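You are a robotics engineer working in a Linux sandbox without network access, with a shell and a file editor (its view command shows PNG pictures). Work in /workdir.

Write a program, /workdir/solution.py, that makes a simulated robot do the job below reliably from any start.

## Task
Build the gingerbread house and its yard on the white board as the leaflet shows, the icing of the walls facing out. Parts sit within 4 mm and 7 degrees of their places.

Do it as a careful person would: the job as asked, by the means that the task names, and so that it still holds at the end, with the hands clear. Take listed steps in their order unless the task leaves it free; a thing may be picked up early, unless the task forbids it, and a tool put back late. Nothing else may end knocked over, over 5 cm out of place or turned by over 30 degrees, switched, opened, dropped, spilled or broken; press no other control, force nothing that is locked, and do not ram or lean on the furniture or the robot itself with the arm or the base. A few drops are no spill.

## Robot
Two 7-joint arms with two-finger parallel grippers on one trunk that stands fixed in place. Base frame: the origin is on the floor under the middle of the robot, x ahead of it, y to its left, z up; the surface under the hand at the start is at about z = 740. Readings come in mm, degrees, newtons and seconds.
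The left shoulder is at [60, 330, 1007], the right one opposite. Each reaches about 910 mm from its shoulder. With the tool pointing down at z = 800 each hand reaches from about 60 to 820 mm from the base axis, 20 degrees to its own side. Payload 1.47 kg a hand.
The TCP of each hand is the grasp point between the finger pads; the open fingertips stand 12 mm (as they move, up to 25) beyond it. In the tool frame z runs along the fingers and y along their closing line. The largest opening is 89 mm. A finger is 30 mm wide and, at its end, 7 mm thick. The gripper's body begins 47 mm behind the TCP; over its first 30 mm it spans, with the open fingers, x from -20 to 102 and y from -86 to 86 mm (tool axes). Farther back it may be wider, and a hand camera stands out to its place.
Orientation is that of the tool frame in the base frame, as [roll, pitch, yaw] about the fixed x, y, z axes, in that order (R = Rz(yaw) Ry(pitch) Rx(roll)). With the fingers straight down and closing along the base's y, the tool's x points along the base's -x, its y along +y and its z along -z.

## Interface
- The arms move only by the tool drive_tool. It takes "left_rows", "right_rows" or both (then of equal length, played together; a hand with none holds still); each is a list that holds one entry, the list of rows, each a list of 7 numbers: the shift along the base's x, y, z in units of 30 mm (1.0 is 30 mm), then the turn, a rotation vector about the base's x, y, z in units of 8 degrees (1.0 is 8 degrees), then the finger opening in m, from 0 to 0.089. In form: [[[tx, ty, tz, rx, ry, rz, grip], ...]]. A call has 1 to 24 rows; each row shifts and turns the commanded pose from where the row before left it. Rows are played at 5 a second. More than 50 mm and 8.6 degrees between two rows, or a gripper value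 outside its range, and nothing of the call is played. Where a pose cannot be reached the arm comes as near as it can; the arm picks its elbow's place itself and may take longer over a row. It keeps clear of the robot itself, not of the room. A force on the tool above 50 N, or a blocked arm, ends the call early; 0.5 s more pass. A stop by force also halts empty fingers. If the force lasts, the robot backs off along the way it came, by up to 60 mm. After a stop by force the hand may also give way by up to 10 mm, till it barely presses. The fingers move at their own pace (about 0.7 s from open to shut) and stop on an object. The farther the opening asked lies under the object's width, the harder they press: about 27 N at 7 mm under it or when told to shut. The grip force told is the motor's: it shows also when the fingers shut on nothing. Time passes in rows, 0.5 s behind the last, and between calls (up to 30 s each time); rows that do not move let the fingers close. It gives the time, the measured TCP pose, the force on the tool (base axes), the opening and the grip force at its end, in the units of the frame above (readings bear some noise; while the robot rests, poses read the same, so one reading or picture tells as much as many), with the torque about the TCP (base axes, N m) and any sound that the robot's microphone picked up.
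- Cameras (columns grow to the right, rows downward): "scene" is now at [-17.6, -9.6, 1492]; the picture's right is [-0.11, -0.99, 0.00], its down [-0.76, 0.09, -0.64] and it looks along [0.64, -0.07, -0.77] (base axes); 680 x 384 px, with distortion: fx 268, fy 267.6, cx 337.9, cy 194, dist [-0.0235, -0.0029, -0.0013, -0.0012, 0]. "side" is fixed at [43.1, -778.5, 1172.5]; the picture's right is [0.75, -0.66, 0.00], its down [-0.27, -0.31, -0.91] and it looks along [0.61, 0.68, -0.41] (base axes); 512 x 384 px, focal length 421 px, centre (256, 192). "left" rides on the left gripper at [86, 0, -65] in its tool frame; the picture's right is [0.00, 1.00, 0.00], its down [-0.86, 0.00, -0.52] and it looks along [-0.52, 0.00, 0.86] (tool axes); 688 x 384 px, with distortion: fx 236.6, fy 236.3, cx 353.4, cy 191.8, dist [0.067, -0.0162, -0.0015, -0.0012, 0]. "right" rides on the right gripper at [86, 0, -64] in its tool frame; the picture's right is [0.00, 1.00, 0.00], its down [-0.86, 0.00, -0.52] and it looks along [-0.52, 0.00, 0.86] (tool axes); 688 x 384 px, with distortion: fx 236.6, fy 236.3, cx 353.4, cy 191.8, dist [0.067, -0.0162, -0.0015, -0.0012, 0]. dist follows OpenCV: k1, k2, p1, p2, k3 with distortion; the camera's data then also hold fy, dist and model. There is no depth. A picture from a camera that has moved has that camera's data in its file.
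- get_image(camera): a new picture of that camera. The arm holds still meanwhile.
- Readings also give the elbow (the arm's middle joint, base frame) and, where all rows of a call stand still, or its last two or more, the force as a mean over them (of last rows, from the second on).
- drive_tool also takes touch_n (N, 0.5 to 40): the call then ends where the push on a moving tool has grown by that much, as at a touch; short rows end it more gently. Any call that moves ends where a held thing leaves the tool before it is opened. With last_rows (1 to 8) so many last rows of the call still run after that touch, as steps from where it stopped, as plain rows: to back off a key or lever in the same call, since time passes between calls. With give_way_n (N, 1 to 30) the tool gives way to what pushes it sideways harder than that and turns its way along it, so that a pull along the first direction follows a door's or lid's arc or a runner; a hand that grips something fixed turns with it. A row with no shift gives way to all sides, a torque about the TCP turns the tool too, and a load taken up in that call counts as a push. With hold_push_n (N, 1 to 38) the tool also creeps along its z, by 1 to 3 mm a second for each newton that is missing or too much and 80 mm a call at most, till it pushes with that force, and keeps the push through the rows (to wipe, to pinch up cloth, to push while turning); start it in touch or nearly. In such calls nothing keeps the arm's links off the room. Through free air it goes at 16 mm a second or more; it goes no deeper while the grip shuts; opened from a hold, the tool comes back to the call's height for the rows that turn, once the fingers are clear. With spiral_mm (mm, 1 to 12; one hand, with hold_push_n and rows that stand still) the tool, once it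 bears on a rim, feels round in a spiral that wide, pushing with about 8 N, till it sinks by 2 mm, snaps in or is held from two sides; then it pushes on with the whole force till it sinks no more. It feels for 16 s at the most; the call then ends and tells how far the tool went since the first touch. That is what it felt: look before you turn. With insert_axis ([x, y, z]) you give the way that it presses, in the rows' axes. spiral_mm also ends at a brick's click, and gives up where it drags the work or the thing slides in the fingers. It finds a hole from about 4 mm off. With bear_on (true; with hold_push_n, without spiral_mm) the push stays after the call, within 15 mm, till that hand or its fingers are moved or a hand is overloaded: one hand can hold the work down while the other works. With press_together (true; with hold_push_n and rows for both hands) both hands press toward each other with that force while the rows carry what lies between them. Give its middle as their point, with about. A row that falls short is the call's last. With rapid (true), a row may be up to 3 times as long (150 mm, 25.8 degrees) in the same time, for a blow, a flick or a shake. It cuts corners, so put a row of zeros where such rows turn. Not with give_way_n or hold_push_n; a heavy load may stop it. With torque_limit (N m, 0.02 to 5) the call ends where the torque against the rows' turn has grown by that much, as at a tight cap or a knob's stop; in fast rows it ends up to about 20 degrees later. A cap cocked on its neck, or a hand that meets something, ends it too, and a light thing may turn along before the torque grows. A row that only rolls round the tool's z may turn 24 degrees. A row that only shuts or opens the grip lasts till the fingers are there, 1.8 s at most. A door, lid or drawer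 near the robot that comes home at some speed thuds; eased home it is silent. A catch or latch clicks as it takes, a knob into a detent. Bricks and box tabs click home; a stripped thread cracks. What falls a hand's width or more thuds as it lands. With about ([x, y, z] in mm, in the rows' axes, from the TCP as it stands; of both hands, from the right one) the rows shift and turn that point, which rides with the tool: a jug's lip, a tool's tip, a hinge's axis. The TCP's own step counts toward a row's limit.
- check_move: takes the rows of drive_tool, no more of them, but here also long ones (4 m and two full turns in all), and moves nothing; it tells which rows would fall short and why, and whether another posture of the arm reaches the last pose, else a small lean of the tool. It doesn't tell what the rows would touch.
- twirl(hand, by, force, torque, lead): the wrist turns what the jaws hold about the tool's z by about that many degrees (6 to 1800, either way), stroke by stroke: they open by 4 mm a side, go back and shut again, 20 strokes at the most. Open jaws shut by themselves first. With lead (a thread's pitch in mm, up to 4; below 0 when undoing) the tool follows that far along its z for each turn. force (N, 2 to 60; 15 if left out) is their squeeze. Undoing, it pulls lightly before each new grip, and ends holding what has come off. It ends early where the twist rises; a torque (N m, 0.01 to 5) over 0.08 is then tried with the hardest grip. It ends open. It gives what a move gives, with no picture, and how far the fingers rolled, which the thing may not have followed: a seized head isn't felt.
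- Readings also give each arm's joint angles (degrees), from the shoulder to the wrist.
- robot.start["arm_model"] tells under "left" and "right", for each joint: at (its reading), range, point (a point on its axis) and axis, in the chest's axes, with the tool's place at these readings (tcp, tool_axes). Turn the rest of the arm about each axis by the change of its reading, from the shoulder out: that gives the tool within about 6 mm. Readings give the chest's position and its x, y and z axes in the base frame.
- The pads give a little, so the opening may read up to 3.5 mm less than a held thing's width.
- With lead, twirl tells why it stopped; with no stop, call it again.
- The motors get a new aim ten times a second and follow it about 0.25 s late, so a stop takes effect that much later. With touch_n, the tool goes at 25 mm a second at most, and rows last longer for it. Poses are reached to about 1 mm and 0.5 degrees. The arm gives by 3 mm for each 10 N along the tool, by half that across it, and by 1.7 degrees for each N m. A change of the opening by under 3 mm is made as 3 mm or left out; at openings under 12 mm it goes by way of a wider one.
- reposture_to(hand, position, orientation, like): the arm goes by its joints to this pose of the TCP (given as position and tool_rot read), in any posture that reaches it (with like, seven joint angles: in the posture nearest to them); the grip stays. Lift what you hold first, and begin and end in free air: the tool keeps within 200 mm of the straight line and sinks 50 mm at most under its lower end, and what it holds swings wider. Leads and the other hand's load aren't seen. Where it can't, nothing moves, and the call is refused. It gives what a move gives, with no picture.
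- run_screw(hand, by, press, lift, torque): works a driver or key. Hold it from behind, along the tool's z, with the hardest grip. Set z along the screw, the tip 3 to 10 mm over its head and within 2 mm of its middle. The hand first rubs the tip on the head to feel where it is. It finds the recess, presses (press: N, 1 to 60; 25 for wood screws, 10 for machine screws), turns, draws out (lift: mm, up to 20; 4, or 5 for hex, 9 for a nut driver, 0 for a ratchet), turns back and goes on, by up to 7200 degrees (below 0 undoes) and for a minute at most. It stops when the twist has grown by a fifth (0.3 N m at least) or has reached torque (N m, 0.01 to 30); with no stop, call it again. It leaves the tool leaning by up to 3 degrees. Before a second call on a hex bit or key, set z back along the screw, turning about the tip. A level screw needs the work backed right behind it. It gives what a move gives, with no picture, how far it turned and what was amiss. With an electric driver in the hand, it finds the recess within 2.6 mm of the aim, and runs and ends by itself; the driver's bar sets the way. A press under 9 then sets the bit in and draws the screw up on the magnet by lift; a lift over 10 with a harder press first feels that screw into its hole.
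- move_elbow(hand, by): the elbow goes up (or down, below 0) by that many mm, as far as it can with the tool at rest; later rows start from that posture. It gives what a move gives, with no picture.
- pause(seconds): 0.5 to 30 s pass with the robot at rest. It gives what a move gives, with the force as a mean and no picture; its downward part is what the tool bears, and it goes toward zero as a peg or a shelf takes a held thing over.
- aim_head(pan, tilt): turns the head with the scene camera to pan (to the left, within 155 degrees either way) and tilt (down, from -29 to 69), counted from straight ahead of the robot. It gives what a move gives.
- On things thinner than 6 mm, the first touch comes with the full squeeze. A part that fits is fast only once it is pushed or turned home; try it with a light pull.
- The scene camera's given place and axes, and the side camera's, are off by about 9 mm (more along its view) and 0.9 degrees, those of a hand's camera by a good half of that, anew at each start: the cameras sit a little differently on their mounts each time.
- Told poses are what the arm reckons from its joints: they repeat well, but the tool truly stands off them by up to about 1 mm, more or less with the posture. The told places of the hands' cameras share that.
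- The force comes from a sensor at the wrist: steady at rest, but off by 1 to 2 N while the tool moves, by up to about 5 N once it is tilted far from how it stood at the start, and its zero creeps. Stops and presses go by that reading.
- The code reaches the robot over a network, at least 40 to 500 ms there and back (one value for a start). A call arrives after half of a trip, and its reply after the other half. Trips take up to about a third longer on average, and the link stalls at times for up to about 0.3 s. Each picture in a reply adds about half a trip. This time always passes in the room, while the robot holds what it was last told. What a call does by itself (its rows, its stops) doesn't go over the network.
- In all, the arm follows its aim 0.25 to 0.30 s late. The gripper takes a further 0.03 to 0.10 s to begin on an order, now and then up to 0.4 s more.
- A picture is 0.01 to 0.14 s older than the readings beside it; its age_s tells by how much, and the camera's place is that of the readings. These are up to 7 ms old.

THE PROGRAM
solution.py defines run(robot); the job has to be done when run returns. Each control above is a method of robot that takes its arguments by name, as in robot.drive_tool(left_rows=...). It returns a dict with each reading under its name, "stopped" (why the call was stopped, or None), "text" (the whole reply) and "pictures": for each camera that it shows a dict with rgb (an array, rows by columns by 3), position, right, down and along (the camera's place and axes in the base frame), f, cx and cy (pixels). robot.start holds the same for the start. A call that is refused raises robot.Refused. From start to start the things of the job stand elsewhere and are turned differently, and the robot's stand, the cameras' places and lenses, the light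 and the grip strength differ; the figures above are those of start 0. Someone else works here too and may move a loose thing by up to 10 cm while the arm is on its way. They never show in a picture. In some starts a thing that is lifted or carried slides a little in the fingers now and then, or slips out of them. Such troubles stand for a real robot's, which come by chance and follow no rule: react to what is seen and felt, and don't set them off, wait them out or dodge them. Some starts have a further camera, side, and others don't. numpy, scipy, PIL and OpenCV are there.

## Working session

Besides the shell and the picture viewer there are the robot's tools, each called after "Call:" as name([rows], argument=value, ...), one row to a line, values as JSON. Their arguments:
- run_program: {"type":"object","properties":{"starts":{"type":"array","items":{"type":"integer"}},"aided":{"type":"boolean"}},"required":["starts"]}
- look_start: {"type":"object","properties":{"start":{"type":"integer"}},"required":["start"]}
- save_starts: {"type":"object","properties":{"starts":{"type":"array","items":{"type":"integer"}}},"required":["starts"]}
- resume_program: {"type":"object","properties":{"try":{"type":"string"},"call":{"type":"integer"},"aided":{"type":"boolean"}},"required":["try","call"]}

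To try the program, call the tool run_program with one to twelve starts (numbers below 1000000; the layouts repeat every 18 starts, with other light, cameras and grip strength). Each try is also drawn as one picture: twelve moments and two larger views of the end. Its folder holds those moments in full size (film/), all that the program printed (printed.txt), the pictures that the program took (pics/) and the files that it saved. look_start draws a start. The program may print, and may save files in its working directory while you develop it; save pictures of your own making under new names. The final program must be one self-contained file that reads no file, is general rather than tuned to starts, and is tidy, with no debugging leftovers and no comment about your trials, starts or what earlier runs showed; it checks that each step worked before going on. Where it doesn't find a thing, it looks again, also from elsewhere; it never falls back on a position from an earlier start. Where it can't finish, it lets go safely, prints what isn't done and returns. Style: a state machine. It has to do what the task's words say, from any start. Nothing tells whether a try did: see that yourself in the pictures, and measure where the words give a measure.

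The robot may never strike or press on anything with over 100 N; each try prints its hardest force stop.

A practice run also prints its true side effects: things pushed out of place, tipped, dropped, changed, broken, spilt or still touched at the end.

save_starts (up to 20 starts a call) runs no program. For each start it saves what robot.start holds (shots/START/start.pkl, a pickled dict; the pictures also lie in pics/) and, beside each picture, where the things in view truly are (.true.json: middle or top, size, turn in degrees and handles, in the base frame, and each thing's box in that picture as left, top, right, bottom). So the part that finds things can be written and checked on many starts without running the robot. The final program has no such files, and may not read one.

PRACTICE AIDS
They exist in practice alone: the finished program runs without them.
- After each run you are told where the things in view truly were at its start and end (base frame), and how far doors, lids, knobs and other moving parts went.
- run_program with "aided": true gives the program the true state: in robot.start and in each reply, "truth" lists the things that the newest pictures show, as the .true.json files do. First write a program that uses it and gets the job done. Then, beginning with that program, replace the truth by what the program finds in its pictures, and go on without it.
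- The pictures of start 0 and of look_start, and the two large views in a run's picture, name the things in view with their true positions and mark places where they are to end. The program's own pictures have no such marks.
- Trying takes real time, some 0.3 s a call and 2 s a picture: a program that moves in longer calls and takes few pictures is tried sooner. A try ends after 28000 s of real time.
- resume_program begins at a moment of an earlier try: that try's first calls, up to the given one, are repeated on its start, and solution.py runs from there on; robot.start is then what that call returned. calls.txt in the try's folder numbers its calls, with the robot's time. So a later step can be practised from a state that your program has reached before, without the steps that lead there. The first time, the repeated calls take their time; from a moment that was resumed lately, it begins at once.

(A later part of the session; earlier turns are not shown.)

```bash
cd /workdir && cat src/45_table.py src/60_eyes.py
```

```text
# ------------------------------------------------------------------ what is on the table

HOVER = 10.0
# By how much a part may seem to be shifted, tilted and turned in a seat; a cane can't tilt far in its hole.
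SEATED_WITHIN = {**{shape: (3.2, 5, 5) for shape in SYMMETRIES}, CANE: (3.5, 10, 6),
                 **{shape: (3.5, 18, 18) for shape in GUMDROPS.values()}}


def tray(front, back):
    """The tray under a rack, in the rack's frame: its floor and its rims."""
    floor, rim = TRAY_FLOOR - RACK_TOP, TRAY_FLOOR - RACK_TOP + 9
    spans = [((-138, 138), (front, back), (floor - 5, floor))]
    spans += [(x, (front, back), (floor, rim)) for x in ((-138, -132), (132, 138))]
    spans += [((-132, 132), y, (floor, rim)) for y in ((front, front + 6), (back - 6, back))]
    return Shape([(Colour.TRAY, box(*span)) for span in spans], 4.0)


def box_gap(points, low, high):
    beyond = np.maximum(low - points, points - high)
    return np.linalg.norm(np.maximum(beyond, 0), axis=-1) + np.minimum(beyond.max(-1), 0)


def within(shape, a, b, distance, angle):
    """Whether two poses of a shape put its middle and its axes so near to each other."""
    return all(np.less(apart(a @ shift(shape.middle), b @ shift(shape.middle)), (distance, angle)))


class Thing:
    """Something and where it is believed to be; it rides along with its carrier, if it has one."""

    def __init__(self, name, shape, carrier=None, local=None):
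        self.name, self.shape, self.carrier, self.local = name, shape, carrier, local

    @property
    def pose(self):
        under = np.eye(4) if self.carrier is None else self.carrier.pose
        return None if self.local is None or under is None else under @ self.local

    @property
    def middle(self):
        return apply(self.pose, self.shape.middle)

    def put(self, pose, carrier=None):
        self.carrier, self.local = carrier, pose if carrier is None else inverse(carrier.pose) @ pose


class Seat(Thing):
    """A place for a part of some shape. The part goes in along the seat's z and is guided for the last entry mm.

    rest is the part's pose in the seat's frame.
    """

    def __init__(self, name, shape, carrier, local, entry=0.0, rest=np.eye(4)):
        super().__init__(name, shape, carrier, local)
        self.entry, self.rest = entry, rest

    @property
    def axis(self):
        return self.pose[:3, 2]

    def way_out(self):
        """The shift that frees a part from it."""
        return self.axis * (self.entry + HOVER)


class Part(Thing):
    """A part of the kit. While it is lost its pose is None; just_found holds from a search to the next grasp."""

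    def __init__(self, goal, slot=None):
        super().__init__(goal.name, goal.shape, *((slot.carrier, slot.local) if slot else ()))
        self.goal, self.seat = goal, slot
        self.last_seen, self.just_found = None, False

    @property
    def done(self):
        return self.seat is self.goal

    @property
    def giver(self):
        """The arm that holds it, if any."""
        return self.carrier if isinstance(self.carrier, Arm) else None

    @property
    def at_goal(self):
        """Whether it is in its goal, though maybe askew or not fully home."""
        return length(self.middle - apply(self.goal.pose, self.shape.middle)) < 15

    def source(self):
        """Its seat, or one made for where it lies or is held out."""
        if self.seat or self.at_goal:
            return self.seat or self.goal
        return Seat('its former place', self.shape, None, shift(self.pose[:3, 3]), -HOVER if self.giver else 8.0)

    def lose(self):
        if self.pose is not None:
            self.last_seen = np.r_[self.middle[:2], BOARD_TOP]
        self.carrier = self.local = self.seat = None


class Table:
    """Everything that the robot knows of; the parts are listed in the leaflet's order."""

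    def __init__(self):
        self.board, self.leaflet = Thing('board', BOARD), Thing('leaflet', LEAFLET)
        self.racks = [Thing('house rack', HOUSE_RACK), Thing('yard rack', YARD_RACK)]
        self.trays = [Thing('tray', tray(*TRAY_SPANS[rack.shape]), rack, np.eye(4)) for rack in self.racks]
        self.slots = [Seat('a rack', shape, rack, local @ turn(Z * yaw), -local[2, 3])
                      for yaw in (0, 180) for rack in self.racks for shape, local in RACKED[rack.shape]]
        self.parts = []
        for name, shape, place, entry in STEPS:
            taken = [part.seat for part in self.parts]
            slot = next((slot for slot in self.slots if slot.shape is shape and slot not in taken), None)
            self.parts.append(Part(Seat(name, shape, self.board, place, entry), slot))

    @property
    def front(self):
        """The x and y of a place in front of the board that both hands reach, well within the table's edge."""
        return apply(self.board.pose, (0, -150, 0))[:2] * (1, 0.5)

    def bodies(self, *without):
        things = [self.board, self.leaflet, *self.racks, *self.trays, *self.parts]
        return [(thing.shape, thing.pose) for thing in things if thing.pose is not None and thing not in without]

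    def bodies_at_turn(self, part):
        """The other bodies as they will stand when it is a part's turn."""
        earlier = self.parts[:self.parts.index(part)]
        return self.bodies(part, *earlier) + [(other.shape, (other if other.done else other.goal).pose) for other in earlier]

    def load(self, carrier):
        """A carrier with the parts on it as one shape, and the things that make it up."""
        parts = [part for part in self.parts if part.carrier is carrier]
        return assembly((carrier.shape, np.eye(4)), *[(part.shape, part.local) for part in parts]), [carrier, *parts]

    def floor(self, point):
        """The height of the flat top that lies under a point."""
        tops = [(self.board, BOARD_TOP), *((rack, RACK_TOP) for rack in self.racks),
                *((tray, TRAY_FLOOR) for tray in self.trays)]
        return next((height for thing, height in tops if box_gap(
            apply(inverse(thing.pose), point)[:2], thing.shape.low[:2], thing.shape.high[:2]) < 0), TABLE)

    def free_slots(self, part):
        others = [other.pose for other in self.parts if other is not part and other.pose is not None]
        return [slot for slot in self.slots
                if slot.shape is part.shape and all(apart(slot.pose, pose)[0] > 15 for pose in others)]

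    def free_spots(self, part, rest, height=0.0):
        """Seats on the trays, on the board and in front of it where a part has room, turned in this way and so high up."""
        shape = part.shape
        spots = [(tray, (x, tray.shape.low[1] + y, TRAY_FLOOR - RACK_TOP))
                 for y in (55, 100) for x in (0, -70, 70) for tray in self.trays]
        spots += [(self.board, (x, -155, -BOARD_THICKNESS)) for x in (0, -70, 70)]
        if all(other.done for other in self.parts[:self.parts.index(part)]):
            spots += [(self.board, (x, -62, 0)) for x in (0, -40, 40)]
        rest = grounded(shape, rest @ shift(-shape.middle), height)
        seats = [Seat('a free spot', shape, carrier, shift(spot) @ turn(Z * yaw), 0, rest) for carrier, spot in spots
                 for yaw in range(0, 360 if rest[2, 2] < 1 else 360 // len(SYMMETRIES[shape]), 90)]
        points = np.vstack([apply(pose, body.cloud) for body, pose in self.bodies(part) + self.bodies_at_turn(part)])
        points = {floor: points[points[:, 2] > floor + 2] for floor in {seat.pose[2, 3] for seat in seats}}
        return [seat for seat in seats if shape.distance(apply(inverse(seat.pose @ seat.rest), points[seat.pose[2, 3]])) > 10]

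    def register(self, part, pose):
        """Records a part's measured pose; near a seat it is in that seat, near a rest on a flat top it lies flat."""
        shape, middle = part.shape, apply(pose, part.shape.middle)
        for seat, turned in itertools.product([part.goal, *self.free_slots(part)], SYMMETRIES[shape]):
            step = step_between(seat.pose @ turned @ shift(shape.middle), pose @ shift(shape.middle))
            if all(np.less((length(step[:3]), length(step[3:5]), abs(step[5])), SEATED_WITHIN[shape])):
                part.seat = seat
                return part.put(pose, seat.carrier)
        for rest in RESTS[shape]:
            up = pose[:3, :3] @ rest[2, :3]
            levelled = about(shift(middle), turn(unit(np.cross(up, Z)) * angle_between(up, Z))) @ pose
            lying = grounded(shape, levelled, self.floor(middle))
            if within(shape, lying, pose, 4, 6):
                pose = lying
        part.seat = None
        return part.put(pose)

    def admits(self, part, pose):
        """Whether a part would rest on something at a pose, and neither in a flat top nor in another part."""
        obstacles, points = Obstacles(self.bodies(part)), apply(pose, part.shape.cloud)
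        shared = [np.isfinite(shape.tree.query(apply(inverse(there), points), distance_upper_bound=3)[0]).mean()
                  for shape, there in self.bodies(part) if shape in RESTS]
        return (max(shared, default=0) < 0.55 and obstacles.load_gap(part.shape, pose) < 7
                and obstacles.above_ground(points.mean(0)) > -1 and points[:, 2].min() > TABLE - 4)

    def bears(self, part):
        """Whether a finished part stands over this one."""
        low, high = part.shape.low, part.shape.high + 30 * Z
        return any(box_gap(apply(inverse(part.goal.pose) @ other.pose, other.shape.cloud), low, high).min() < 0
                   for other in self.parts[self.parts.index(part) + 1:] if other.done)


class Obstacles:
    """Distances from the hand, or from what it holds, to the bodies and the table."""

    def __init__(self, bodies):
        self.points = np.vstack([apply(pose, shape.cloud) for shape, pose in bodies]).T.copy()
        self.slabs = []
        for shape, pose in bodies:
            if shape in (BOARD, HOUSE_RACK, YARD_RACK) or shape.skin_colour[0] == Colour.TRAY:
                top = TRAY_FLOOR - RACK_TOP if shape.skin_colour[0] == Colour.TRAY else 0
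                self.slabs.append((inverse(pose), shape.low, np.r_[shape.high[:2], top]))

    def with_hand(self, tool, opening):
        """These obstacles and a hand."""
        more = copy.copy(self)
        more.points = np.hstack([self.points, apply(tool, hand_cloud(round(opening))).T])
        return more

    def above_ground(self, points):
        """The distance of each point from the table and from the flat things on it."""
        gaps = points[..., 2] - TABLE
        for back, low, high in self.slabs:
            gaps = np.minimum(gaps, box_gap(apply(back, points), low, high))
        return gaps

    def points_in(self, pose, middle, half_size):
        """The points that lie in a box, both in the frame of a pose."""
        points = pose[:3, :3].T @ self.points - (pose[:3, 3] @ pose[:3, :3] + middle)[:, None]
        return points[:, (np.abs(points) < np.array(half_size)[:, None]).all(0)].T + middle

    def hand_gap(self, tool, opening):
        points = self.points_in(tool, (25, 0, -105), (105, 120, 160))
        return min(hand_gap(opening, points), self.above_ground(apply(tool, hand_corners(round(opening)))).min())

    def load_gap(self, shape, pose):
        points = self.points_in(pose, shape.middle, (shape.high - shape.low) / 2 + 25)
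        return min(shape.distance(points), self.above_ground(apply(pose, shape.edge)).min())


# ------------------------------------------------------------------ keeping track of things


def white_of(view, board):
    """The colour that the board's top has in a picture."""
    _, u, v = view.faces(BOARD, board, [])
    return np.percentile(view.rgb[v, u], 60, axis=0)


def reversed_pose(shape, pose):
    """The pose after half a turn about the shape's own upright middle line."""
    return pose @ about(shift(shape.middle), turn(Z * 180))


def as_held(part):
    return pinched(part.shape, part.local, np.clip((part.giver.opening - 0.45) / part.giver.job.width, 0.78, 1))


def measure(shape, pose, views, bodies, pivot, play, stray, sink=np.inf):
    """Sights a shape at a pose with a little play, unless it has clearly strayed from there.

    Both play and stray are sizes along and about the axes of the pivot; it can't be lower by more than sink.
    """
    def possible(poses):
        return (poses - pose)[..., 2, :] @ np.r_[shape.middle, 1] > -sink

    near, far = (about(pivot, scatter(sizes, 1500)) @ pose for sizes in (play, stray))
    stayed = [sight(shape, pose, views, play, bodies, pivot, (5, 3, 2))]
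    if shape is CANE:
        stayed.append(search(shape, near, views, np.array(play) / 2, bodies, pivot, tries=2))
    strayed = search(shape, far[possible(far)], views, np.array(stray) / 3, bodies, pivot, tries=2)
    return likeliest(max(stayed, key=merit), *[strayed] * int(possible(strayed.pose)))


class Eyes:
    """Brings the table's beliefs into line with pictures."""

    def __init__(self, table):
        self.table, self.semblance = table, np.eye(4)

    def model(self, carrier):
        """The board or a rack with its parts as one shape, its height, and the bodies that may hide it."""
        shape, members = self.table.load(carrier)
        return shape, BOARD_TOP if carrier.shape is BOARD else RACK_TOP, self.table.bodies(*members, *self.table.trays)

    def discover(self, carrier, view):
        """Finds the board or a rack anywhere in the scene camera's picture."""
        shape, height, bodies = self.model(carrier)
        shape = BOARD if carrier.shape is BOARD else shape
        tint = {BOARD: Colour.WHITE, HOUSE_RACK: Colour.BISCUIT, YARD_RACK: Colour.PALE}[carrier.shape]
        poses = guesses(shape, tint, [view], [shift(0, 0, height)], count=60000)
        found = search(shape, poses[poses[:, 1, 0] < -0.4], [view], (12, 12, 6, 0.5, 0.5, 4), bodies)
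        if found.support > 0.55:
            carrier.put(rested(found.pose, height))

    def discover_leaflet(self, view):
        behind = shift(self.table.board.pose[:2, 3] + (220, 0), TABLE) @ turn(Z * -90)
        found = search(LEAFLET, behind @ scatter((90, 70, 0, 0, 0, 12), 15000), [view], (12, 12, 1, 0.3, 0.3, 4))
        if found.support > 0.55:
            self.table.leaflet.put(rested(found.pose, TABLE))

    def follow(self, carrier, views, astray=0.0):
        """Measures the board or a rack anew; astray is how far it may be from where it was."""
        before, (shape, height, bodies) = carrier.pose, self.model(carrier)
        start = rested(before, height)
        if astray:
            poses = start @ scatter((astray, astray, 0, 0, 0, 1 + astray / 5), int(300 * astray))
            start = rested(search(shape, poses, views, (7, 7, 2, 0.2, 0.2, 2.5), bodies, tries=3).pose, height)
        if carrier.shape is BOARD:
            carrier.put(start)
            shape, bodies = BOARD, self.table.bodies(carrier)
        found = fit(shape, start, views, (3, 3, 0.2 if shape is BOARD else 0.05, 0.03, 0.03, 1), bodies,
                    reaches=(7, 4, 2.5, 2))
        good = (found.support - (0.66 if shape is BOARD else 0.5)) * found.samples > 7
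        carrier.put(found.pose if good else before)
        return good

    def recognise(self, part, views, trusting=False):
        """Sights a part about where it is believed to be and measures it anew; tells whether it shows there.

        If trusting, a part in a seat is taken to be in it or gone, and not askew.
        """
        shape, pose, bodies = part.shape, part.pose, self.table.bodies(part)
        if not part.seat:
            found = measure(shape, pose, views, bodies, shift(part.middle), (3, 3, 0.05, 0.05, 0.05, 3), (15, 15, 0, 0, 0, 12))
        elif trusting:
            found = sight(shape, pose, views, PLAY[shape], bodies, pose, (5, 3, 2))
        else:
            found = measure(shape, pose, views, bodies, pose, PLAY[shape], (4, 4, 5, 6, 6, 6), sink=1.5)
        if convincing(found):
            self.table.register(part, found.pose)
        return found

    def note_grip(self, part, view):
        """Notes where a part, whose place in the fingers is known, seems to be from that hand's camera."""
        found = sight(as_held(part), part.pose, [view], (1, 0.5, 1.5, 0.1, 0.7, 0.1), self.table.bodies(part),
                      part.carrier.pose, (5, 3, 2))
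        self.semblance = inverse(part.pose) @ found.pose if found.support > 0.5 else np.eye(4)

    def slid_pose(self, part, views):
        """The pose of a part in the fingers if it has slid or turned there, else None.

        The first of the views is that of the hand which holds it.
        """
        arm, shape = part.carrier, as_held(part)
        semblance, slack = (self.semblance, (1.2, 1.2)) if len(views) == 1 else (np.eye(4), (2.5, 2))
        swivel = 5.0 * (part.shape is ROOF)
        found = measure(shape, part.pose @ semblance, views, self.table.bodies(part) + views[0].fingers, arm.pose,
                        np.array([3, 0.5, 3, 0.3 + swivel, 3, 0.3 + swivel]) * 0.1 * len(views) ** 2,
                        (3, 0, 8, swivel, 8, swivel))
        pose = found.pose @ inverse(semblance)
        return pose if found.support > 0.5 and not within(shape, pose, part.pose, *slack) else None

    def follow_offer(self, part, views):
        """Measures a part that one hand holds out to the other; tells whether it shows there. It may have swung."""
        pinch = frame(apply(part.pose, part.giver.job.contact), part.giver.pose[:3, :3])
        found = measure(as_held(part), part.pose, views, self.table.bodies(part) + views[0].fingers, pinch,
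                        (1.5, 0.7, 1.5, 0.7, 3, 1), (6, 0, 7, 2, 30, 3))
        if convincing(found):
            part.put(found.pose, part.giver)
        return convincing(found)

    def spot(self, part, views, near, radius, fallen):
        """The best sighting of a part in its seats or standing, and if it has fallen also lying or leaning.

        It is sought anywhere, or within a radius of the place near.
        """
        shape, bodies = part.shape, self.table.bodies(part)
        known = [body for body in bodies if body[0] is LEAFLET or body[0] in RESTS]

        def possible(sighting):
            return convincing(sighting) and self.table.admits(part, sighting.pose)

        def among(rests, tilt, count):
            rests = [grounded(shape, rest, height) for rest in rests for height in (TABLE + 2, BOARD_TOP + 1)]
            poses = guesses(shape, shape.skin_colour[0], views, rests, known, count, near, radius)
            return search(shape, poses, views, (4, 4, 2 + tilt / 3, tilt, tilt, 6), bodies)

        seats = [seat.pose for seat in (part.goal, *self.table.free_slots(part))
                 if near is None or length((seat.pose[:3, 3] - near)[:2]) < radius + shape.radius]
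        upright = [sight(shape, pose, views, (1, 1, 1, 1, 1, 1), bodies) for pose in seats]
        upright, others = upright + [among(RESTS[shape][:1], 0.3, 12000)], []
        if fallen:
            wobbles = scatter((0, 0, 0, 25, 25, 0), 90)
            leaning = [wobble @ rest for wobble, rest in zip(wobbles, itertools.cycle(RESTS[shape]))]
            askew = [pose @ about(shift(shape.middle), scatter((5, 5, 8, 10, 10, 8), 4000)) for pose in seats]
            others += [among(RESTS[shape], 0.5, 25000), among(leaning, 6, 40000)]
            others += [search(shape, np.vstack(askew), views, (3, 3, 3, 4, 4, 4), bodies)] if askew else []
        best = max(upright + others, key=merit)
        if fallen and shape in GUMDROPS.values() and best.pose is not None:
            middle = apply(best.pose, shape.middle)
            tumbled = shift(middle[:2], self.table.floor(middle) + 7) @ scatter((0, 0, 0, 1e3, 1e3, 1e3), 70)
            others.append(max(UNSEEN, *filter(possible, (sight(shape, pose, views, (3, 3, 3, 15, 15, 15), bodies, None, (4, 3, 2.5, 2))
                                                         for pose in tumbled @ shift(-shape.middle))), key=merit))
        found = likeliest(max([UNSEEN, *filter(possible, upright)], key=merit), *filter(possible, others))
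        if shape is ROOF and found.pose is not None:
            found = max(found, sight(shape, reversed_pose(shape, found.pose), views, (3, 3, 2, 1, 1, 3), bodies), key=merit)
        return found

    def face_colours(self, part, views, side, columns, rows):
        """The colours that the pictures show at a grid of spots on the front (-1) or back (1) of a plate."""
        points = apply(part.pose, [(x, 3.5 * side, z) for x in columns for z in rows])
        colours = [np.zeros((0, 3))]
        for view in views:
            facing = points[unit(view.eye - points) @ part.pose[:3, 1] * side > 0.3]
            u, v = np.int32(view.project(facing[view.sees(facing, self.table.bodies(part))]) + 0.5).T
            colours.append(view.rgb[v, u] + 4)
        return np.vstack(colours)

    def read_icing(self, part, views):
        """Turns the belief about a plate round if its icing is on the other side; tells whether either side shows."""
        def icing(side):
            red, _, blue = self.face_colours(part, views, side, np.arange(-34, 35, 1.5), np.arange(24, 61, 1.5)).T
            return np.mean(blue > 0.55 * red) if len(red) > 500 else 0.035

        front, back = icing(-1), icing(1)
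        if back > front:
            self.table.register(part, reversed_pose(part.shape, part.pose))
        return back != front

    def door_on(self, gable, views):
        """Above zero if a gable shows the red door, below if it doesn't, and zero if its front isn't seen."""
        middle, beside = (self.face_colours(gable, views, -1, columns, range(30, 49, 2))
                          for columns in (range(-8, 9, 2), (-27, -25, -23, -21, 21, 23, 25, 27)))
        if min(len(middle), len(beside)) < 20:
            return 0.0
        return np.median(np.log(middle[:, 0] / middle[:, 1])) - np.median(np.log(beside[:, 0] / beside[:, 1])) - 0.3
```

```bash
cd /workdir && cat src/50_grasps.py src/55_plan.py; cat build.sh; cat dev/hooks.py
```

```text
# ------------------------------------------------------------------ grasps

# How the jaws can close on each part: the direction, the middle along it, the width, and a cost.
# Holds on thin edges are for parts that lie flat, and for when no other will do.
ON_EDGES = 3
FLAT = (Y, 0, 7, 0)
TIERS = [FLAT, (X, 0, 54, 3), (X, 0, 43.4, 3), (X, 0, 31, 3)]
TABS = [(slope, slope[2] * APEX + TAB_FROM_RIDGE, 14.6, 6) for slope in (turn(Y * angle)[:3, 0] for angle in (PITCH, 180 - PITCH))]
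HOLDS = {GABLE: [FLAT, (X, 0, 76.4, 3), *TABS], WALL: [FLAT, (X, 0, 80, 5), (Z, 34, 68, 5)],
         FENCE: [FLAT, (X, 0, 60, 5), (Z, 20.5, 41, 5)], LOWER_TREE: TIERS + [(X, 0, 24, 3), (Z, 32, 64, 5)],
         UPPER_TREE: TIERS + [(Z, 34, 68, 5)], CANE: [(Y, 0, 7.8, 0), (X, 0, 7.8, 3), (X, 10, 27.8, 5), (Z, 36.2, 72.4, 9)],
         CHIMNEY: [(X, 0, 27, 0), (Y, 0, 27, 0), (Z, 22.5, 45, 5)],
         ROOF: [(direction(angle), 0, 17, abs(angle) / 11) for angle in (0, 15, -15, 30, -30)] + [(X, 5.5, 77, 7)],
         **{shape: [(Y, 0, 17.6, 0)] for shape in GUMDROPS.values()}}
JAW_PLAY = 6.0

Grasps = collections.namedtuple('Grasps', 'tool width back contact size cost')


def open_for(width):
    return min(width + 2 * JAW_PLAY, 89.0)


def shut_for(shape, width):
    """Thin parts take the full squeeze; on the others it would be too hard, and gumdrops are soft."""
    return 0.0 if width < 10 else width - 2.6 if shape in GUMDROPS.values() else width - 5


def pad_places(touching, blocking, near, palm):
    """Where the pads can lie on a part, from its samples as depth and side in the hand's directions.

    touching holds the samples that each of the two pads can meet, blocking those in the way of the fingers.
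    Yields the fingertips' side and depth, the middle of the contact, and its size.
    """
    low, high = np.vstack(touching).min(0), np.vstack(touching).max(0)
    steps = np.maximum((high - low) / (12, 9), (1.5, 3.5))
    for side in (low[1] + high[1]) / 2 + steps[1] * np.arange(-4, 5):
        deepest = min(blocking[np.abs(blocking[:, 1] - side) < PAD_HALF_WIDTH + 2, 0].min(initial=np.inf) - 2,
                      near[np.abs(near[:, 1] - side) < 30, 0].min(initial=np.inf) + palm, high[0] + 14)
        for depth in np.arange(deepest, low[0] + 3.5, -steps[0])[:16]:
            patches = [spots[(np.abs(spots - (depth - 19.5, side)) < (18.5, PAD_HALF_WIDTH - 1)).all(1)]
                       for spots in touching]
            if min(map(len, patches)) >= 2:
                yield side, depth, np.vstack(patches).mean(0), min(length(patch.std(0)) for patch in patches)


@functools.lru_cache(None)
def grasps_of(shape):
    """Every way to take a part, in the part's frame; back is how far the hand must go to be clear of it."""
    found = []
    for closing, middle, width, cost in HOLDS[shape]:
        samples, facing = shape.cloud, np.sign(shape.cloud @ closing - middle)
        if cost >= ON_EDGES:
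            samples = np.vstack([shape.skin, shape.edge, shape.edge])
            facing = np.vstack([shape.skin_normal, shape.normal_a, shape.normal_b]) @ closing
        beside = samples @ closing - middle
        touching = [samples[(np.abs(sign * beside - width / 2) < 0.7) & (sign * facing > 0.6)] for sign in (-1, 1)]
        blocking = samples[(np.abs(beside) > width / 2 + 0.8) & (np.abs(beside) < open_for(width) / 2 + 9)]
        tip = max(fingertip(width), fingertip(open_for(width)))
        for angle in range(0, 360, 10):
            approach = apply(turn(closing * angle), Y if closing[2] else -Z)
            axes = np.array([approach, np.cross(closing, approach)])
            for side, depth, contact, size in pad_places([points @ axes.T for points in touching], blocking @ axes.T,
                                                         shape.cloud @ axes.T, tip + 40):
                tool = frame(closing * middle + (depth - tip, side) @ axes, np.c_[axes[1], closing, axes[0]])
                back = max(40, depth - (shape.cloud @ approach).min() + 14)
                found += [(pose, width, back, closing * middle + contact @ axes, size, cost)
                          for pose in (tool, tool @ turn(Z * 180))]
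    return Grasps(*map(np.array, zip(*found)))


def weakness(shape, grasps, pose):
    """How insecure each grasp is for a part that stands or lies in this pose."""
    down, lever = -pose[2, :3], shape.skin.mean(0) - grasps.contact
    twist = np.abs((np.cross(lever, down) * grasps.tool[:, :3, 1]).sum(1))
    off_centre = np.abs(((grasps.contact - grasps.tool[:, :3, 3]) * grasps.tool[:, :3, 0]).sum(1))
    top_heavy = np.maximum(6 - lever @ down, 0)
    return grasps.cost / 2 + (8 + 0.4 * twist) / (grasps.size + 0.5) + top_heavy / 25 + off_centre / 40


# ------------------------------------------------------------------ planning

HOPELESS = 30.0
RELAY_COST = 4.0
# How high up one hand takes a part from the other, and the ways in which the two may be turned there.
MEETING_HEIGHT = 860.0
TILTS = np.array([turn(Z * yaw) @ turn(X * roll) @ turn(Y * pitch)
                  for yaw in (0, 25, -25, 50, -50) for roll in (0, 15, -15) for pitch in (0, -20)])

Plan = collections.namedtuple('Plan', 'cost arm seat pick_turn place_turn grasp width back contact')


class End:
    """One end of a transfer: what it costs to have the hand there with each grasp, in each turn of the part.

    Grasps like the shunned ones, which are poses of the tool, cost more.
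    """

    def __init__(self, arm, shape, pose, way_out, obstacles, shunned=()):
        self.shape, self.grasps, self.way_out, self.obstacles = shape, grasps_of(shape), way_out, obstacles
        self.tools = (pose @ SYMMETRIES[shape])[:, None] @ self.grasps.tool
        self.backed = self.tools.copy()
        self.backed[..., 3] -= self.tools[..., 2] * self.grasps.back[:, None]
        strain = np.max([arm.strain(tools) for tools in (self.tools, shift(way_out) @ self.tools, self.backed)], axis=0)
        for width in np.unique(self.grasps.width):
            chosen = (self.grasps.width == width) & np.isfinite(strain)
            tips = np.array([(x, y, fingertip(open_for(width)), 1) for x in (-PAD_HALF_WIDTH, PAD_HALF_WIDTH)
                             for y in np.array([-1, 1]) * (open_for(width) / 2 + 7)])
            grounded = obstacles.above_ground((tips @ transposed(self.tools[chosen]))[..., :3]).min(1) <= 1
            strain[chosen] += np.where(grounded, np.inf, 0)
        self.costs = strain + weakness(shape, self.grasps, pose)
        for tool in shunned:
            self.costs += 3 * np.exp(5 * ((self.tools * tool)[..., :3, :3].sum((-1, -2)) - 3))

    def least(self):
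        return self.costs.min(0)

    def best(self, index, limit):
        """The least cost of a grasp with the hand's clearance counted in, and the turn that has it."""
        best, opening = (limit, None), open_for(self.grasps.width[index])
        for turned in np.argsort(self.costs[:, index]):
            cost, tool = self.costs[turned, index], self.tools[turned, index]
            if cost >= best[0]:
                break
            gap = np.inf
            for pose in (tool, tool @ shift(0, 0, -15), tool @ shift(0, 0, -35), shift(self.way_out / 2) @ tool,
                         shift(self.way_out) @ tool, self.backed[turned, index]):
                if cost + crowding(gap) < best[0]:
                    gap = min(gap, self.obstacles.hand_gap(pose, opening))
            if cost + crowding(gap) < best[0]:
                best = (cost + crowding(gap), turned)
        return best

    def fits(self, index):
        """Whether the open hand goes over the part itself."""
        tool, width = self.grasps.tool[index], self.grasps.width[index]
        return hand_gap(open_for(width), apply(inverse(tool), self.shape.cloud)) > 0.8

    def choices(self, count):
        """So many cheap grasps that are unlike each other, with their costs and turns."""
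        free, chosen = [], []
        for width in np.unique(self.grasps.width):
            indices = np.flatnonzero((self.grasps.width == width) & (self.least < HOPELESS))
            trials = ((*self.best(index, HOPELESS), index) for index in indices[np.argsort(self.least[indices])])
            free += itertools.islice((trial for trial in trials if trial[1] is not None), 12 * count)
        for cost, turned, index in sorted(free):
            unlike = (length((self.grasps.tool[index] - self.grasps.tool[other]) * (20, 20, 20, 1)) > 8 for *_, other in chosen)
            if len(chosen) < count and all(unlike) and self.fits(index):
                chosen.append((cost, turned, index))
        return chosen


def crowding(gap):
    """The cost of passing so near to something."""
    return 2.0 / gap ** 1.5 if gap > 0.25 else np.inf


def pick_end(arm, part, obstacles, shunned):
    """The end where an arm takes a part as it now stands, lies or is held out."""
    if part.giver:
        obstacles = obstacles.with_hand(part.giver.pose, open_for(part.giver.job.width))
    return End(arm, part.shape, part.pose, part.source().way_out(), obstacles, shunned)


def seat_end(arm, seat, obstacles):
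    """The end at a seat; a part held by its edges is hard to guide into one."""
    end = End(arm, seat.shape, seat.pose @ seat.rest, seat.way_out(), obstacles)
    end.costs += 8 * (end.grasps.cost >= ON_EDGES) * (seat.entry > 0)
    return end


def plan_transfer(picks, seat, obstacles, limit=HOPELESS):
    """The best arm and grasp to take a part to a seat, or None; picks holds each arm's end at the part."""
    shape, grasps, best = seat.shape, grasps_of(seat.shape), None
    for arm, pick in picks.items():
        place = seat_end(arm, seat, obstacles)
        for index in np.argsort(pick.least + place.least)[:1500]:
            if pick.least[index] + place.least[index] >= limit - 0.1:
                break
            place_cost, place_turn = place.best(index, limit - pick.least[index])
            pick_cost, pick_turn = pick.best(index, limit - place_cost) if place_turn is not None else (0, None)
            if pick_turn is not None and pick.fits(index):
                limit = pick_cost + place_cost
                best = Plan(limit, arm, seat, SYMMETRIES[shape][pick_turn], seat.rest @ SYMMETRIES[shape][place_turn],
                            *(column[index] for column in grasps[:4]))
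    return best


def relays(part, table):
    """Kinds of places where a part can wait for another grip, the safest first, each with its extra cost.

    A fallen gumdrop is too small to be righted in the fingers: it is let go so far tipped that it topples
    one side nearer to upright. The last resort for a fallen part is to lay it, as it is, where it has more room.
    """
    def on_trays(rest, height=0.0):
        seats = [seat for seat in table.free_spots(part, rest, height) if seat.carrier in table.trays]
        return sorted(seats, key=lambda seat: length(seat.pose[:3, 3] - part.middle))[:16]

    yield RELAY_COST, [slot for slot in table.free_slots(part) if slot is not part.seat]
    tilt = angle_between(Z, part.pose[:3, 2])
    if part.shape in GUMDROPS.values() and tilt > 50:
        yield RELAY_COST, on_trays(turn(Y * max(tilt - 60, 5)), 4)
    elif part.shape not in (CANE, LOWER_TREE, UPPER_TREE):
        yield RELAY_COST * (3 if part.shape in THIN else 1), table.free_spots(part, np.eye(4))
    if tilt > 50:
        rests = [rest for rest in RESTS[part.shape] if rest[2, 2] < 0.5]
        yield HOPELESS, on_trays(max(rests, key=lambda rest: rest[2, :3] @ part.pose[2, :3]))


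def plan_relay(picks, arms, part, table, limit):
    """The first leg of a cheap way to a part's goal that sets it down for another grip, or None.

    The plan's cost is that of the whole way.
    """
    now, later = Obstacles(table.bodies(part)), Obstacles(table.bodies_at_turn(part))
    best = None
    for extra, seats in relays(part, table):
        for seat in seats:
            first = plan_transfer(picks, seat, now, min(limit - extra, HOPELESS))
            if first and seat.rest[2, 2] < 1:
                return first
            second = first and plan_transfer({arm: seat_end(arm, seat, later) for arm in arms}, part.goal, later,
                                             min(limit - extra - first.cost, HOPELESS))
            if second:
                best = first._replace(cost=first.cost + second.cost + extra)
                limit = best.cost - 1
        if best:
            break
    return best


def meeting(giver, taker, give, take, place):
    """The least awkward turn of a part for two arms whose tools have these poses on it, and its cost."""
    down, across = unit(give[:3, 2] + take[:3, 2]), unit(give[:3, 2] - take[:3, 2]) * giver.sign
    upright = frame(axes=[np.cross(across, down), -across, -down]) @ shift(-take[:3, 3])
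    poses = shift(place, MEETING_HEIGHT) @ TILTS @ upright
    strain = giver.strain(poses @ give) + taker.strain(poses @ take)
    return poses[strain.argmin()], strain.min()


def plan_handover(picks, arms, part, table, limit):
    """The first leg of the cheapest way to a part's goal that passes it to the other hand in the air, or None."""
    shape, grasps, obstacles, best = part.shape, grasps_of(part.shape), Obstacles(table.bodies(part)), None
    ends = [(RELAY_COST, part.goal)] + [(3 * RELAY_COST, slot) for slot in table.free_slots(part)[::3]]
    for giver, pick in picks.items():
        taker = arms[giver is arms[0]]
        takes = [(extra + cost, index) for extra, seat in ends for cost, _, index in seat_end(taker, seat, obstacles).choices(30)]
        for (pick_cost, turned, first), (take_cost, second), flip in itertools.product(
                pick.choices(30), takes, SYMMETRIES[shape][:2]):
            give, take = grasps.tool[first], flip @ grasps.tool[second]
            pose, strain = meeting(giver, taker, give, take, table.front) if pick_cost + take_cost < limit else (None, np.inf)
            cost = pick_cost + take_cost + strain
            if cost < limit:
                hand = apply(inverse(take) @ give, hand_cloud(round(open_for(grasps.width[first]))))
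                cost += crowding(min(hand_gap(open_for(grasps.width[second]), hand + back * Z) for back in (0, 15, 35)) - 2)
            if cost < limit:
                while min(obstacles.load_gap(shape, pose), *(obstacles.hand_gap(pose @ tool, 89) for tool in (give, take))) < 24:
                    pose = shift(15 * Z) @ pose
                limit, seat = cost, Seat('the other hand', shape, None, pose, -HOVER)
                best = Plan(cost, giver, seat, SYMMETRIES[shape][turned], np.eye(4), *(column[first] for column in grasps[:4]))
    return best


def press_on(arm, part, way, obstacles):
    """The cost and the pose of the shut hand to press on a lying part, free all along a way, or None."""
    spots = apply(part.pose, part.shape.skin[part.shape.skin_normal @ part.pose[2, :3] > 0.8])
    off_centre = np.linalg.norm(spots - apply(part.pose, part.shape.skin.mean(0)), axis=1)
    trials = []
    for yaw, lean in itertools.product(range(0, 360, 45), [0 * X] + [size * direction(angle) for size in (25, 45) for angle in range(0, 360, 45)]):
        corners = apply(tool_pose((0, 0, 0), yaw, lean), hand_corners(0))
        tip = corners[corners[:, 2] < corners[:, 2].min() + 1].mean(0)
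        for index in np.argsort(off_centre)[::len(spots) // 12 + 1][:8]:
            tool = tool_pose(spots[index] - tip, yaw, lean)
            trials.append((max(arm.strain(tool), arm.strain(shift(way) @ tool)) + off_centre[index] / 10, tool))
    return next(((cost, tool) for cost, tool in sorted(trials, key=lambda trial: trial[0]) if cost < HOPELESS
                 and all(obstacles.hand_gap(shift(offset) @ tool, 0) > 4 for offset in (0 * Z, way, way / 2, 30 * Z))), None)


def plan_drag(arms, part, table):
    """The arm, its pose and the way to slide a lying part to where it can be taken, or None."""
    obstacles, options = Obstacles(table.bodies(part)), []

    def room(way):
        return obstacles.load_gap(part.shape, shift(way + 3 * Z) @ part.pose)

    least = min(room(0 * Z), 2.5) - 0.7
    for angle in range(0, 360, 30):
        for way in np.outer((30, 55, 80), direction(angle)):
            if min(room(way - back * unit(way)) for back in range(0, 30, 5)) < least:
                break
            picks = [cost for arm in arms
                     for cost, *_ in End(arm, part.shape, shift(way) @ part.pose, 20 * Z, obstacles).choices(1)]
            falls = table.floor(part.middle + way) < table.floor(part.middle)
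            options.append((min(picks, default=HOPELESS) + 3 * falls + length((part.middle + way)[:2] - table.front) / 60, way))
    for _, way in sorted(options, key=lambda option: option[0])[:6]:
        presses = [(*press, arm) for arm in arms for press in [press_on(arm, part, way, obstacles)] if press]
        if presses:
            _, tool, arm = min(presses, key=lambda press: press[0])
            return arm, tool, way
    return None


def plan_route(arm, goal, obstacles, load, margin):
    """Waypoints from the arm's pose to a goal, as low as a margin from the obstacles allows, or None."""
    def gap(tool):
        least = obstacles.hand_gap(tool, max(arm.grip, arm.opening))
        return least if load is None else min(least, obstacles.load_gap(load.shape, tool @ load.local))

    def passable(tool):
        needed = min([margin] + [end_gap - 1 + 0.15 * (length((tool - end)[:2, 3]) + apart(tool, end)[1]) for end, end_gap in ends])
        return arm.spare_reach(tool) > LEAST_SPARE - 4 and gap(tool) > needed

    ends = [(end, gap(end)) for end in (arm.pose, goal)]
    routes = [[goal]]
    for rise, pull in sorted(itertools.product((0, 25, 50, 80, 120, 170), (0, 60, 130)), key=sum):
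        height = max(arm.pose[2, 3], goal[2, 3]) + rise
        up, over = (arm.within_reach(shift(0, 0, height - end[2, 3]) @ end, LEAST_SPARE + 4) for end in (arm.pose, goal))
        middle = (arm.split(up) + arm.split(over)) / 2
        middle = tool_pose(middle[:3] - pull * direction(bearing(middle[:3] - arm.shoulder)), middle[3], middle[4:])
        routes.append([up, arm.within_reach(middle, 30), over, goal])
    for route in routes:
        poses = [pose for a, b in zip([arm.pose] + route, route) for pose in arm.path(a, b, 10, 5)]
        if all(passable(pose) for start in range(4) for pose in poses[start::4]):
            return route
    return None


def viewpoints(arm, target, distance, slant, obstacles):
    """Poses of the tool from which its camera sees a spot, each from another side; slant lowers the side views."""
    outward = direction(bearing(target - arm.shoulder))
    for roll, away, aside in ((0, 30, 0), (70, 15, 0), (-70, 15, 0), (0, 12, 25), (0, 0, 0), (0, 12, -25),
                              (140, 0, 0), (-140, 0, 0)):
        pose = tool_pose((0, 0, 0), bearing(outward) + 180 + roll, np.cross(outward, Z) * away + outward * aside)
        pose = pose @ turn(Y * -slant * (roll != 0))
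        for farther in range(0, 150, 25):
            placed = arm.within_reach(shift(target - apply(pose, (10, 0, distance + farther))) @ pose, 25)
            if obstacles.hand_gap(placed, arm.grip) > 35:
                yield placed
                break


#!/bin/bash
# build.sh [final] | build.sh RUN CALL [trick.py]
cd /workdir; cat src/*.py > solution.py
if [ "$1" != final ]; then cat dev/hooks.py >> solution.py
 if [ -n "$2" ]; then python - "$1" "$2" >> solution.py <<'P'
import pickle,sys,glob
S=pickle.load(open(glob.glob(f'runs/{sys.argv[1]}*/snaps.pkl')[0],'rb'));c=int(sys.argv[2]);s=S[c];s['calls']=c
print(f'_RESUME = pickle.loads({pickle.dumps(s)!r})')
P
 fi
 [ -n "$3" ] && cat $3 >> solution.py
fi
python -m py_compile solution.py && wc -l solution.py


# ================= development hooks (not part of the final program)
import pickle, time, traceback
np.set_printoptions(suppress=True, precision=1, linewidth=200)
_L = open('log.txt', 'w'); _G = dict(t=0, truth=None, calls=0, b=None, rec=[], state='', pics=0)
_NAMES = {BOARD: 'board', GABLE: 'gable', WALL: 'wall', ROOF: 'roof', CHIMNEY: 'chimney', FENCE: 'fence', LOWER_TREE: 'lower', UPPER_TREE: 'upper', CANE: 'cane', LEAFLET: 'leaflet', HOUSE_RACK: 'hrack', YARD_RACK: 'yrack', **{s: c.name.lower() for c, s in GUMDROPS.items()}}
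_SH = {'snow board': BOARD, 'door gable': GABLE, 'window gable': GABLE, 'gingerbread wall': WALL, 'gingerbread roof': ROOF, 'biscuit chimney': CHIMNEY, 'biscuit fence': FENCE, 'tree lower half': LOWER_TREE, 'tree upper half': UPPER_TREE, 'candy cane': CANE}
def log(*a): print(*a, file=_L, flush=True)
def _err(shape, pose):
    c = [t for t in _G['truth'] or [] if _SH.get(t['name']) is shape]
    if not c or pose is None: return ''
    m = apply(pose, shape.middle); t = min(c, key=lambda t: length(m - t['centre']))
    return f"err{(m - t['centre']) @ pose[:3, :3]} tilt {angle_between(Z, pose[:3, 2]):.0f}/{t['tilt']}"
class _Spy:
    def __init__(s, r): s.r = r; s.start = r.start; s.Refused = r.Refused
    def __getattr__(s, n):
        f = getattr(s.r, n)
        def g(**k):
            r = f(**k); _G['calls'] += 1; _G['t'] = r.get('time', _G['t'])
            if n == 'get_image':
                _G['pics'] += 1
                if 'truth' in r: _G['truth'] = r['truth']
            else: _G['last'] = {k: v for k, v in r.items() if k not in ('pictures', 'truth', 'text')}
            if n == 'get_image': pass
            elif r.get('stopped') and _G['state'] != 'insert': log('      STOP', n, str(r['stopped'])[:110])
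            for line in r.get('text', '').split('\n'):
                if 'sound' in line.lower() or 'heard' in line.lower(): log('      SOUND', line[:120])
            return r
        return g
def _wrap(cls, name, after):
    f = getattr(cls, name)
    def g(self, *a, **k):
        r = f(self, *a, **k); after(self, r, *a, **k); return r
    setattr(cls, name, g)
def _F(side): return np.array(_G['last'][side + '_ft_force'])
def _moved(arm, ok, *goals, **k):
    if _G['state'] == 'insert' and (k.get('stride') == 1.4 or not ok):
        b = _G['b']; log('      push', k.get('touch_n'), step_between(b.job.seat.pose @ b.job.place_turn, b.part.pose), 'op', arm.opening, 'touch' if arm.stopped else '')
    elif not ok: log('      move failed', arm.side, step_between(goals[-1], arm.pose), 'F', _F(arm.side), 'J', np.round(_G['last'][arm.side + '_joint angles']), 'spare', round(float(arm.spare_reach(goals[-1]))))
_wrap(Arm, 'move', _moved)
_wrap(Arm, 'set_grip', lambda arm, r, o: log(f"      grip {o:.1f} -> {arm.opening} {_G['last'][arm.side + '_gripper_force']} N F", _F(arm.side)))
_po0 = pads_offset
def pads_offset(*a):
    r = _po0(*a); log('    pads', r[1, 3].round(2)); return r
_wrap(Table, 'register', lambda t, r, p, pose: p.done or log('      reg', p.name, p.seat and p.seat.name, p.middle, p.pose[2, :3].round(2).tolist()))
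_me0 = measure
_lk0 = likeliest
def likeliest(*s):
    _G['lk'] = s; return _lk0(*s)
def measure(shape, pose, views, *aa, **k):
    _depth[0] += 1; r = _me0(shape, pose, views, *aa, **k); a, b = _G['lk'][0], _G['lk'][-1]; _depth[0] -= 1
    sh = shape if shape in _NAMES else _G['b'].part.shape
    for v in views: _G['rec'][v.n]['fits'].append((_NAMES[sh], r.pose))
    m = shift(sh.middle)
    log(f"    meas {_NAMES[sh]} v{[v.n for v in views]} s{a.support:.2f} c{a.colour:.2f} n{a.samples:.0f}", _err(sh, a.pose), f"| {merit(b) - merit(a):+.2f}", step_between(pose @ m, b.pose @ m), 'TAKEN ' + _err(sh, b.pose) if r is not a else '')
    return r
_view0 = View.__init__
def _view(self, picture, pose, white, tool=None, opening=0.0):
    _view0(self, picture, pose, white, tool, opening); self.n = len(_G['rec'])
    _G['rec'].append(dict(pic={**picture, 'rgb': cv2.imencode('.png', picture['rgb'])[1]}, tool=tool, opening=opening, pose=pose, white=white, truth=_G['truth'], state=_G['state'], part=getattr(_G['b'].part, 'name', ''), fits=[], bodies=[(_NAMES[s], p) for s, p in _G['b'].table.bodies() if s in _NAMES]))
View.__init__ = _view
_depth = [0]
def _spy(name):
    f = globals()[name]
    def g(shape, pose, views, *a, **k):
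        _depth[0] += 1
        try: r = f(shape, pose, views, *a, **k)
        finally: _depth[0] -= 1
        if not _depth[0] and r.pose is not None:
            if _G['state'] in ('grasp', 'show'): shape = _G['b'].part.shape
            nm = _NAMES.get(shape, 'rack')
            for v in views: _G['rec'][v.n]['fits'].append((nm, r.pose))
            if _G['state'] != 'calibrate': log(f"    {'learn' if _G['state'] in ('grasp', 'show') else 'seen' if _G['state'] == 'approach' and name == 'sight' else name} {nm} v{[v.n for v in views]} s{r.support:.2f} c{getattr(r, 'colour', 0):.2f} n{r.samples:.0f}", step_between(pose, r.pose) if name != 'search' else r.pose[:3, 3], _err(shape, r.pose))
        return r
    globals()[name] = g
for _n in ('fit', 'sight', 'search'): _spy(_n)
_cal0 = calibrate
def calibrate(v, f):
    r = _cal0(v, f); log('    calibrate', len(v), step_between(np.eye(4), r[0]), r[2], _err(BOARD, r[1])); return r
_pd0 = plan_drag
def plan_drag(*a):
    r = _pd0(*a); log('    drag', r and (r[0].side, r[0].split(r[1]), r[2])); return r
_route0 = plan_route
def plan_route(arm, goal, *a, **k):
    r = _route0(arm, goal, *a, **k)
    if r is None and a[-1] < 3: log('      NO ROUTE', arm.side, arm.split(arm.pose), arm.split(goal))
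    return r
def _things(b): return [b.table.board, b.table.leaflet, *b.table.racks, *b.table.parts]
def _snap(b):
    T = _things(b); S = b.table.slots
    return dict(start={**_G['start'], **_G['last']}, arms=[(a.mount, a.white, a.grip) for a in b.arms], scene=(b.scene_correction, b.scene_white), early=[T.index(p) for p in b.early],
                things=[(T.index(t.carrier) if t.carrier else None, t.local, 'goal' if getattr(t, 'done', 0) else S.index(t.seat) if getattr(t, 'seat', None) in S else None) for t in T])
def _state(name):
    f = getattr(Builder, name)
    def g(self):
        _G['b'] = self; _G['state'] = name; t = time.process_time()
        if name != 'choose': log(f"{_G['t']:.0f}s #{_G['calls']} {name.upper()}", getattr(self.part, 'name', '') if name in ('plan', 'seek') else '')
        elif all(p.pose is not None for p in self.table.parts): _G['snaps'][_G['calls']] = _snap(self); pickle.dump(_G['snaps'], open('snaps.pkl', 'wb'))
        r = _TRICK(self, name) or f(self)
        if name == 'plan' and self.job:
            j = self.job; log(f'    {j.arm.side} cost {j.cost:.1f} w{j.width} to {j.seat.name} grasp', j.grasp[:3, 3], j.grasp[:3, 2], 'cam', j.grasp[:3, 0], f'cpu {time.process_time() - t:.1f}')
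        return r
    setattr(Builder, name, g)
for _s in State:
    if _s is not State.DONE: _state(_s.name.lower())
_RESUME = None
def _TRICK(b, name): pass
_init0 = Builder.__init__
def _init(b, robot):
    _init0(b, robot); _G['b'] = b
    if _RESUME:
        T = _things(b); b.scene_correction, b.scene_white = _RESUME['scene']; b.early = [T[i] for i in _RESUME['early']]
        for a, v in zip(b.arms, _RESUME['arms']): a.mount, a.white, a.grip = v
        for t, (c, local, seat) in zip(T, _RESUME['things']):
            t.carrier, t.local = None if c is None else T[c], local
            if isinstance(t, Part): t.seat = t.goal if seat == 'goal' else None if seat is None else b.table.slots[seat]
        for r in b.table.racks:
            if r.local[2, 3] > 760:
                r.local = r.local @ shift(0, 0, -2)
                for p in b.table.parts:
                    if p.carrier is r: p.local = shift(0, 0, 2) @ p.local
        b.orient = lambda: (b.__dict__.pop('orient'), State.CHOOSE)[1]
Builder.__init__ = _init
_run0 = run
def run(robot):
    spy = _Spy(robot); _G['snaps'] = {}
    if _RESUME: spy.start = _RESUME['start']; _G['calls'] = _RESUME['calls']
    _G['start'] = _G['last'] = {k: v for k, v in spy.start.items() if k not in ('pictures', 'truth', 'text')}
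    try: _run0(spy)
    except Exception: log(traceback.format_exc()); print(traceback.format_exc()[-700:])
    log(f"END {_G['t']:.0f}s calls {_G['calls']} pics {_G['pics']} cpu {time.process_time():.0f} mem {__import__('resource').getrusage(0).ru_maxrss // 1024}")
    pickle.dump(_G['rec'], open('rec.pkl', 'wb'))
```

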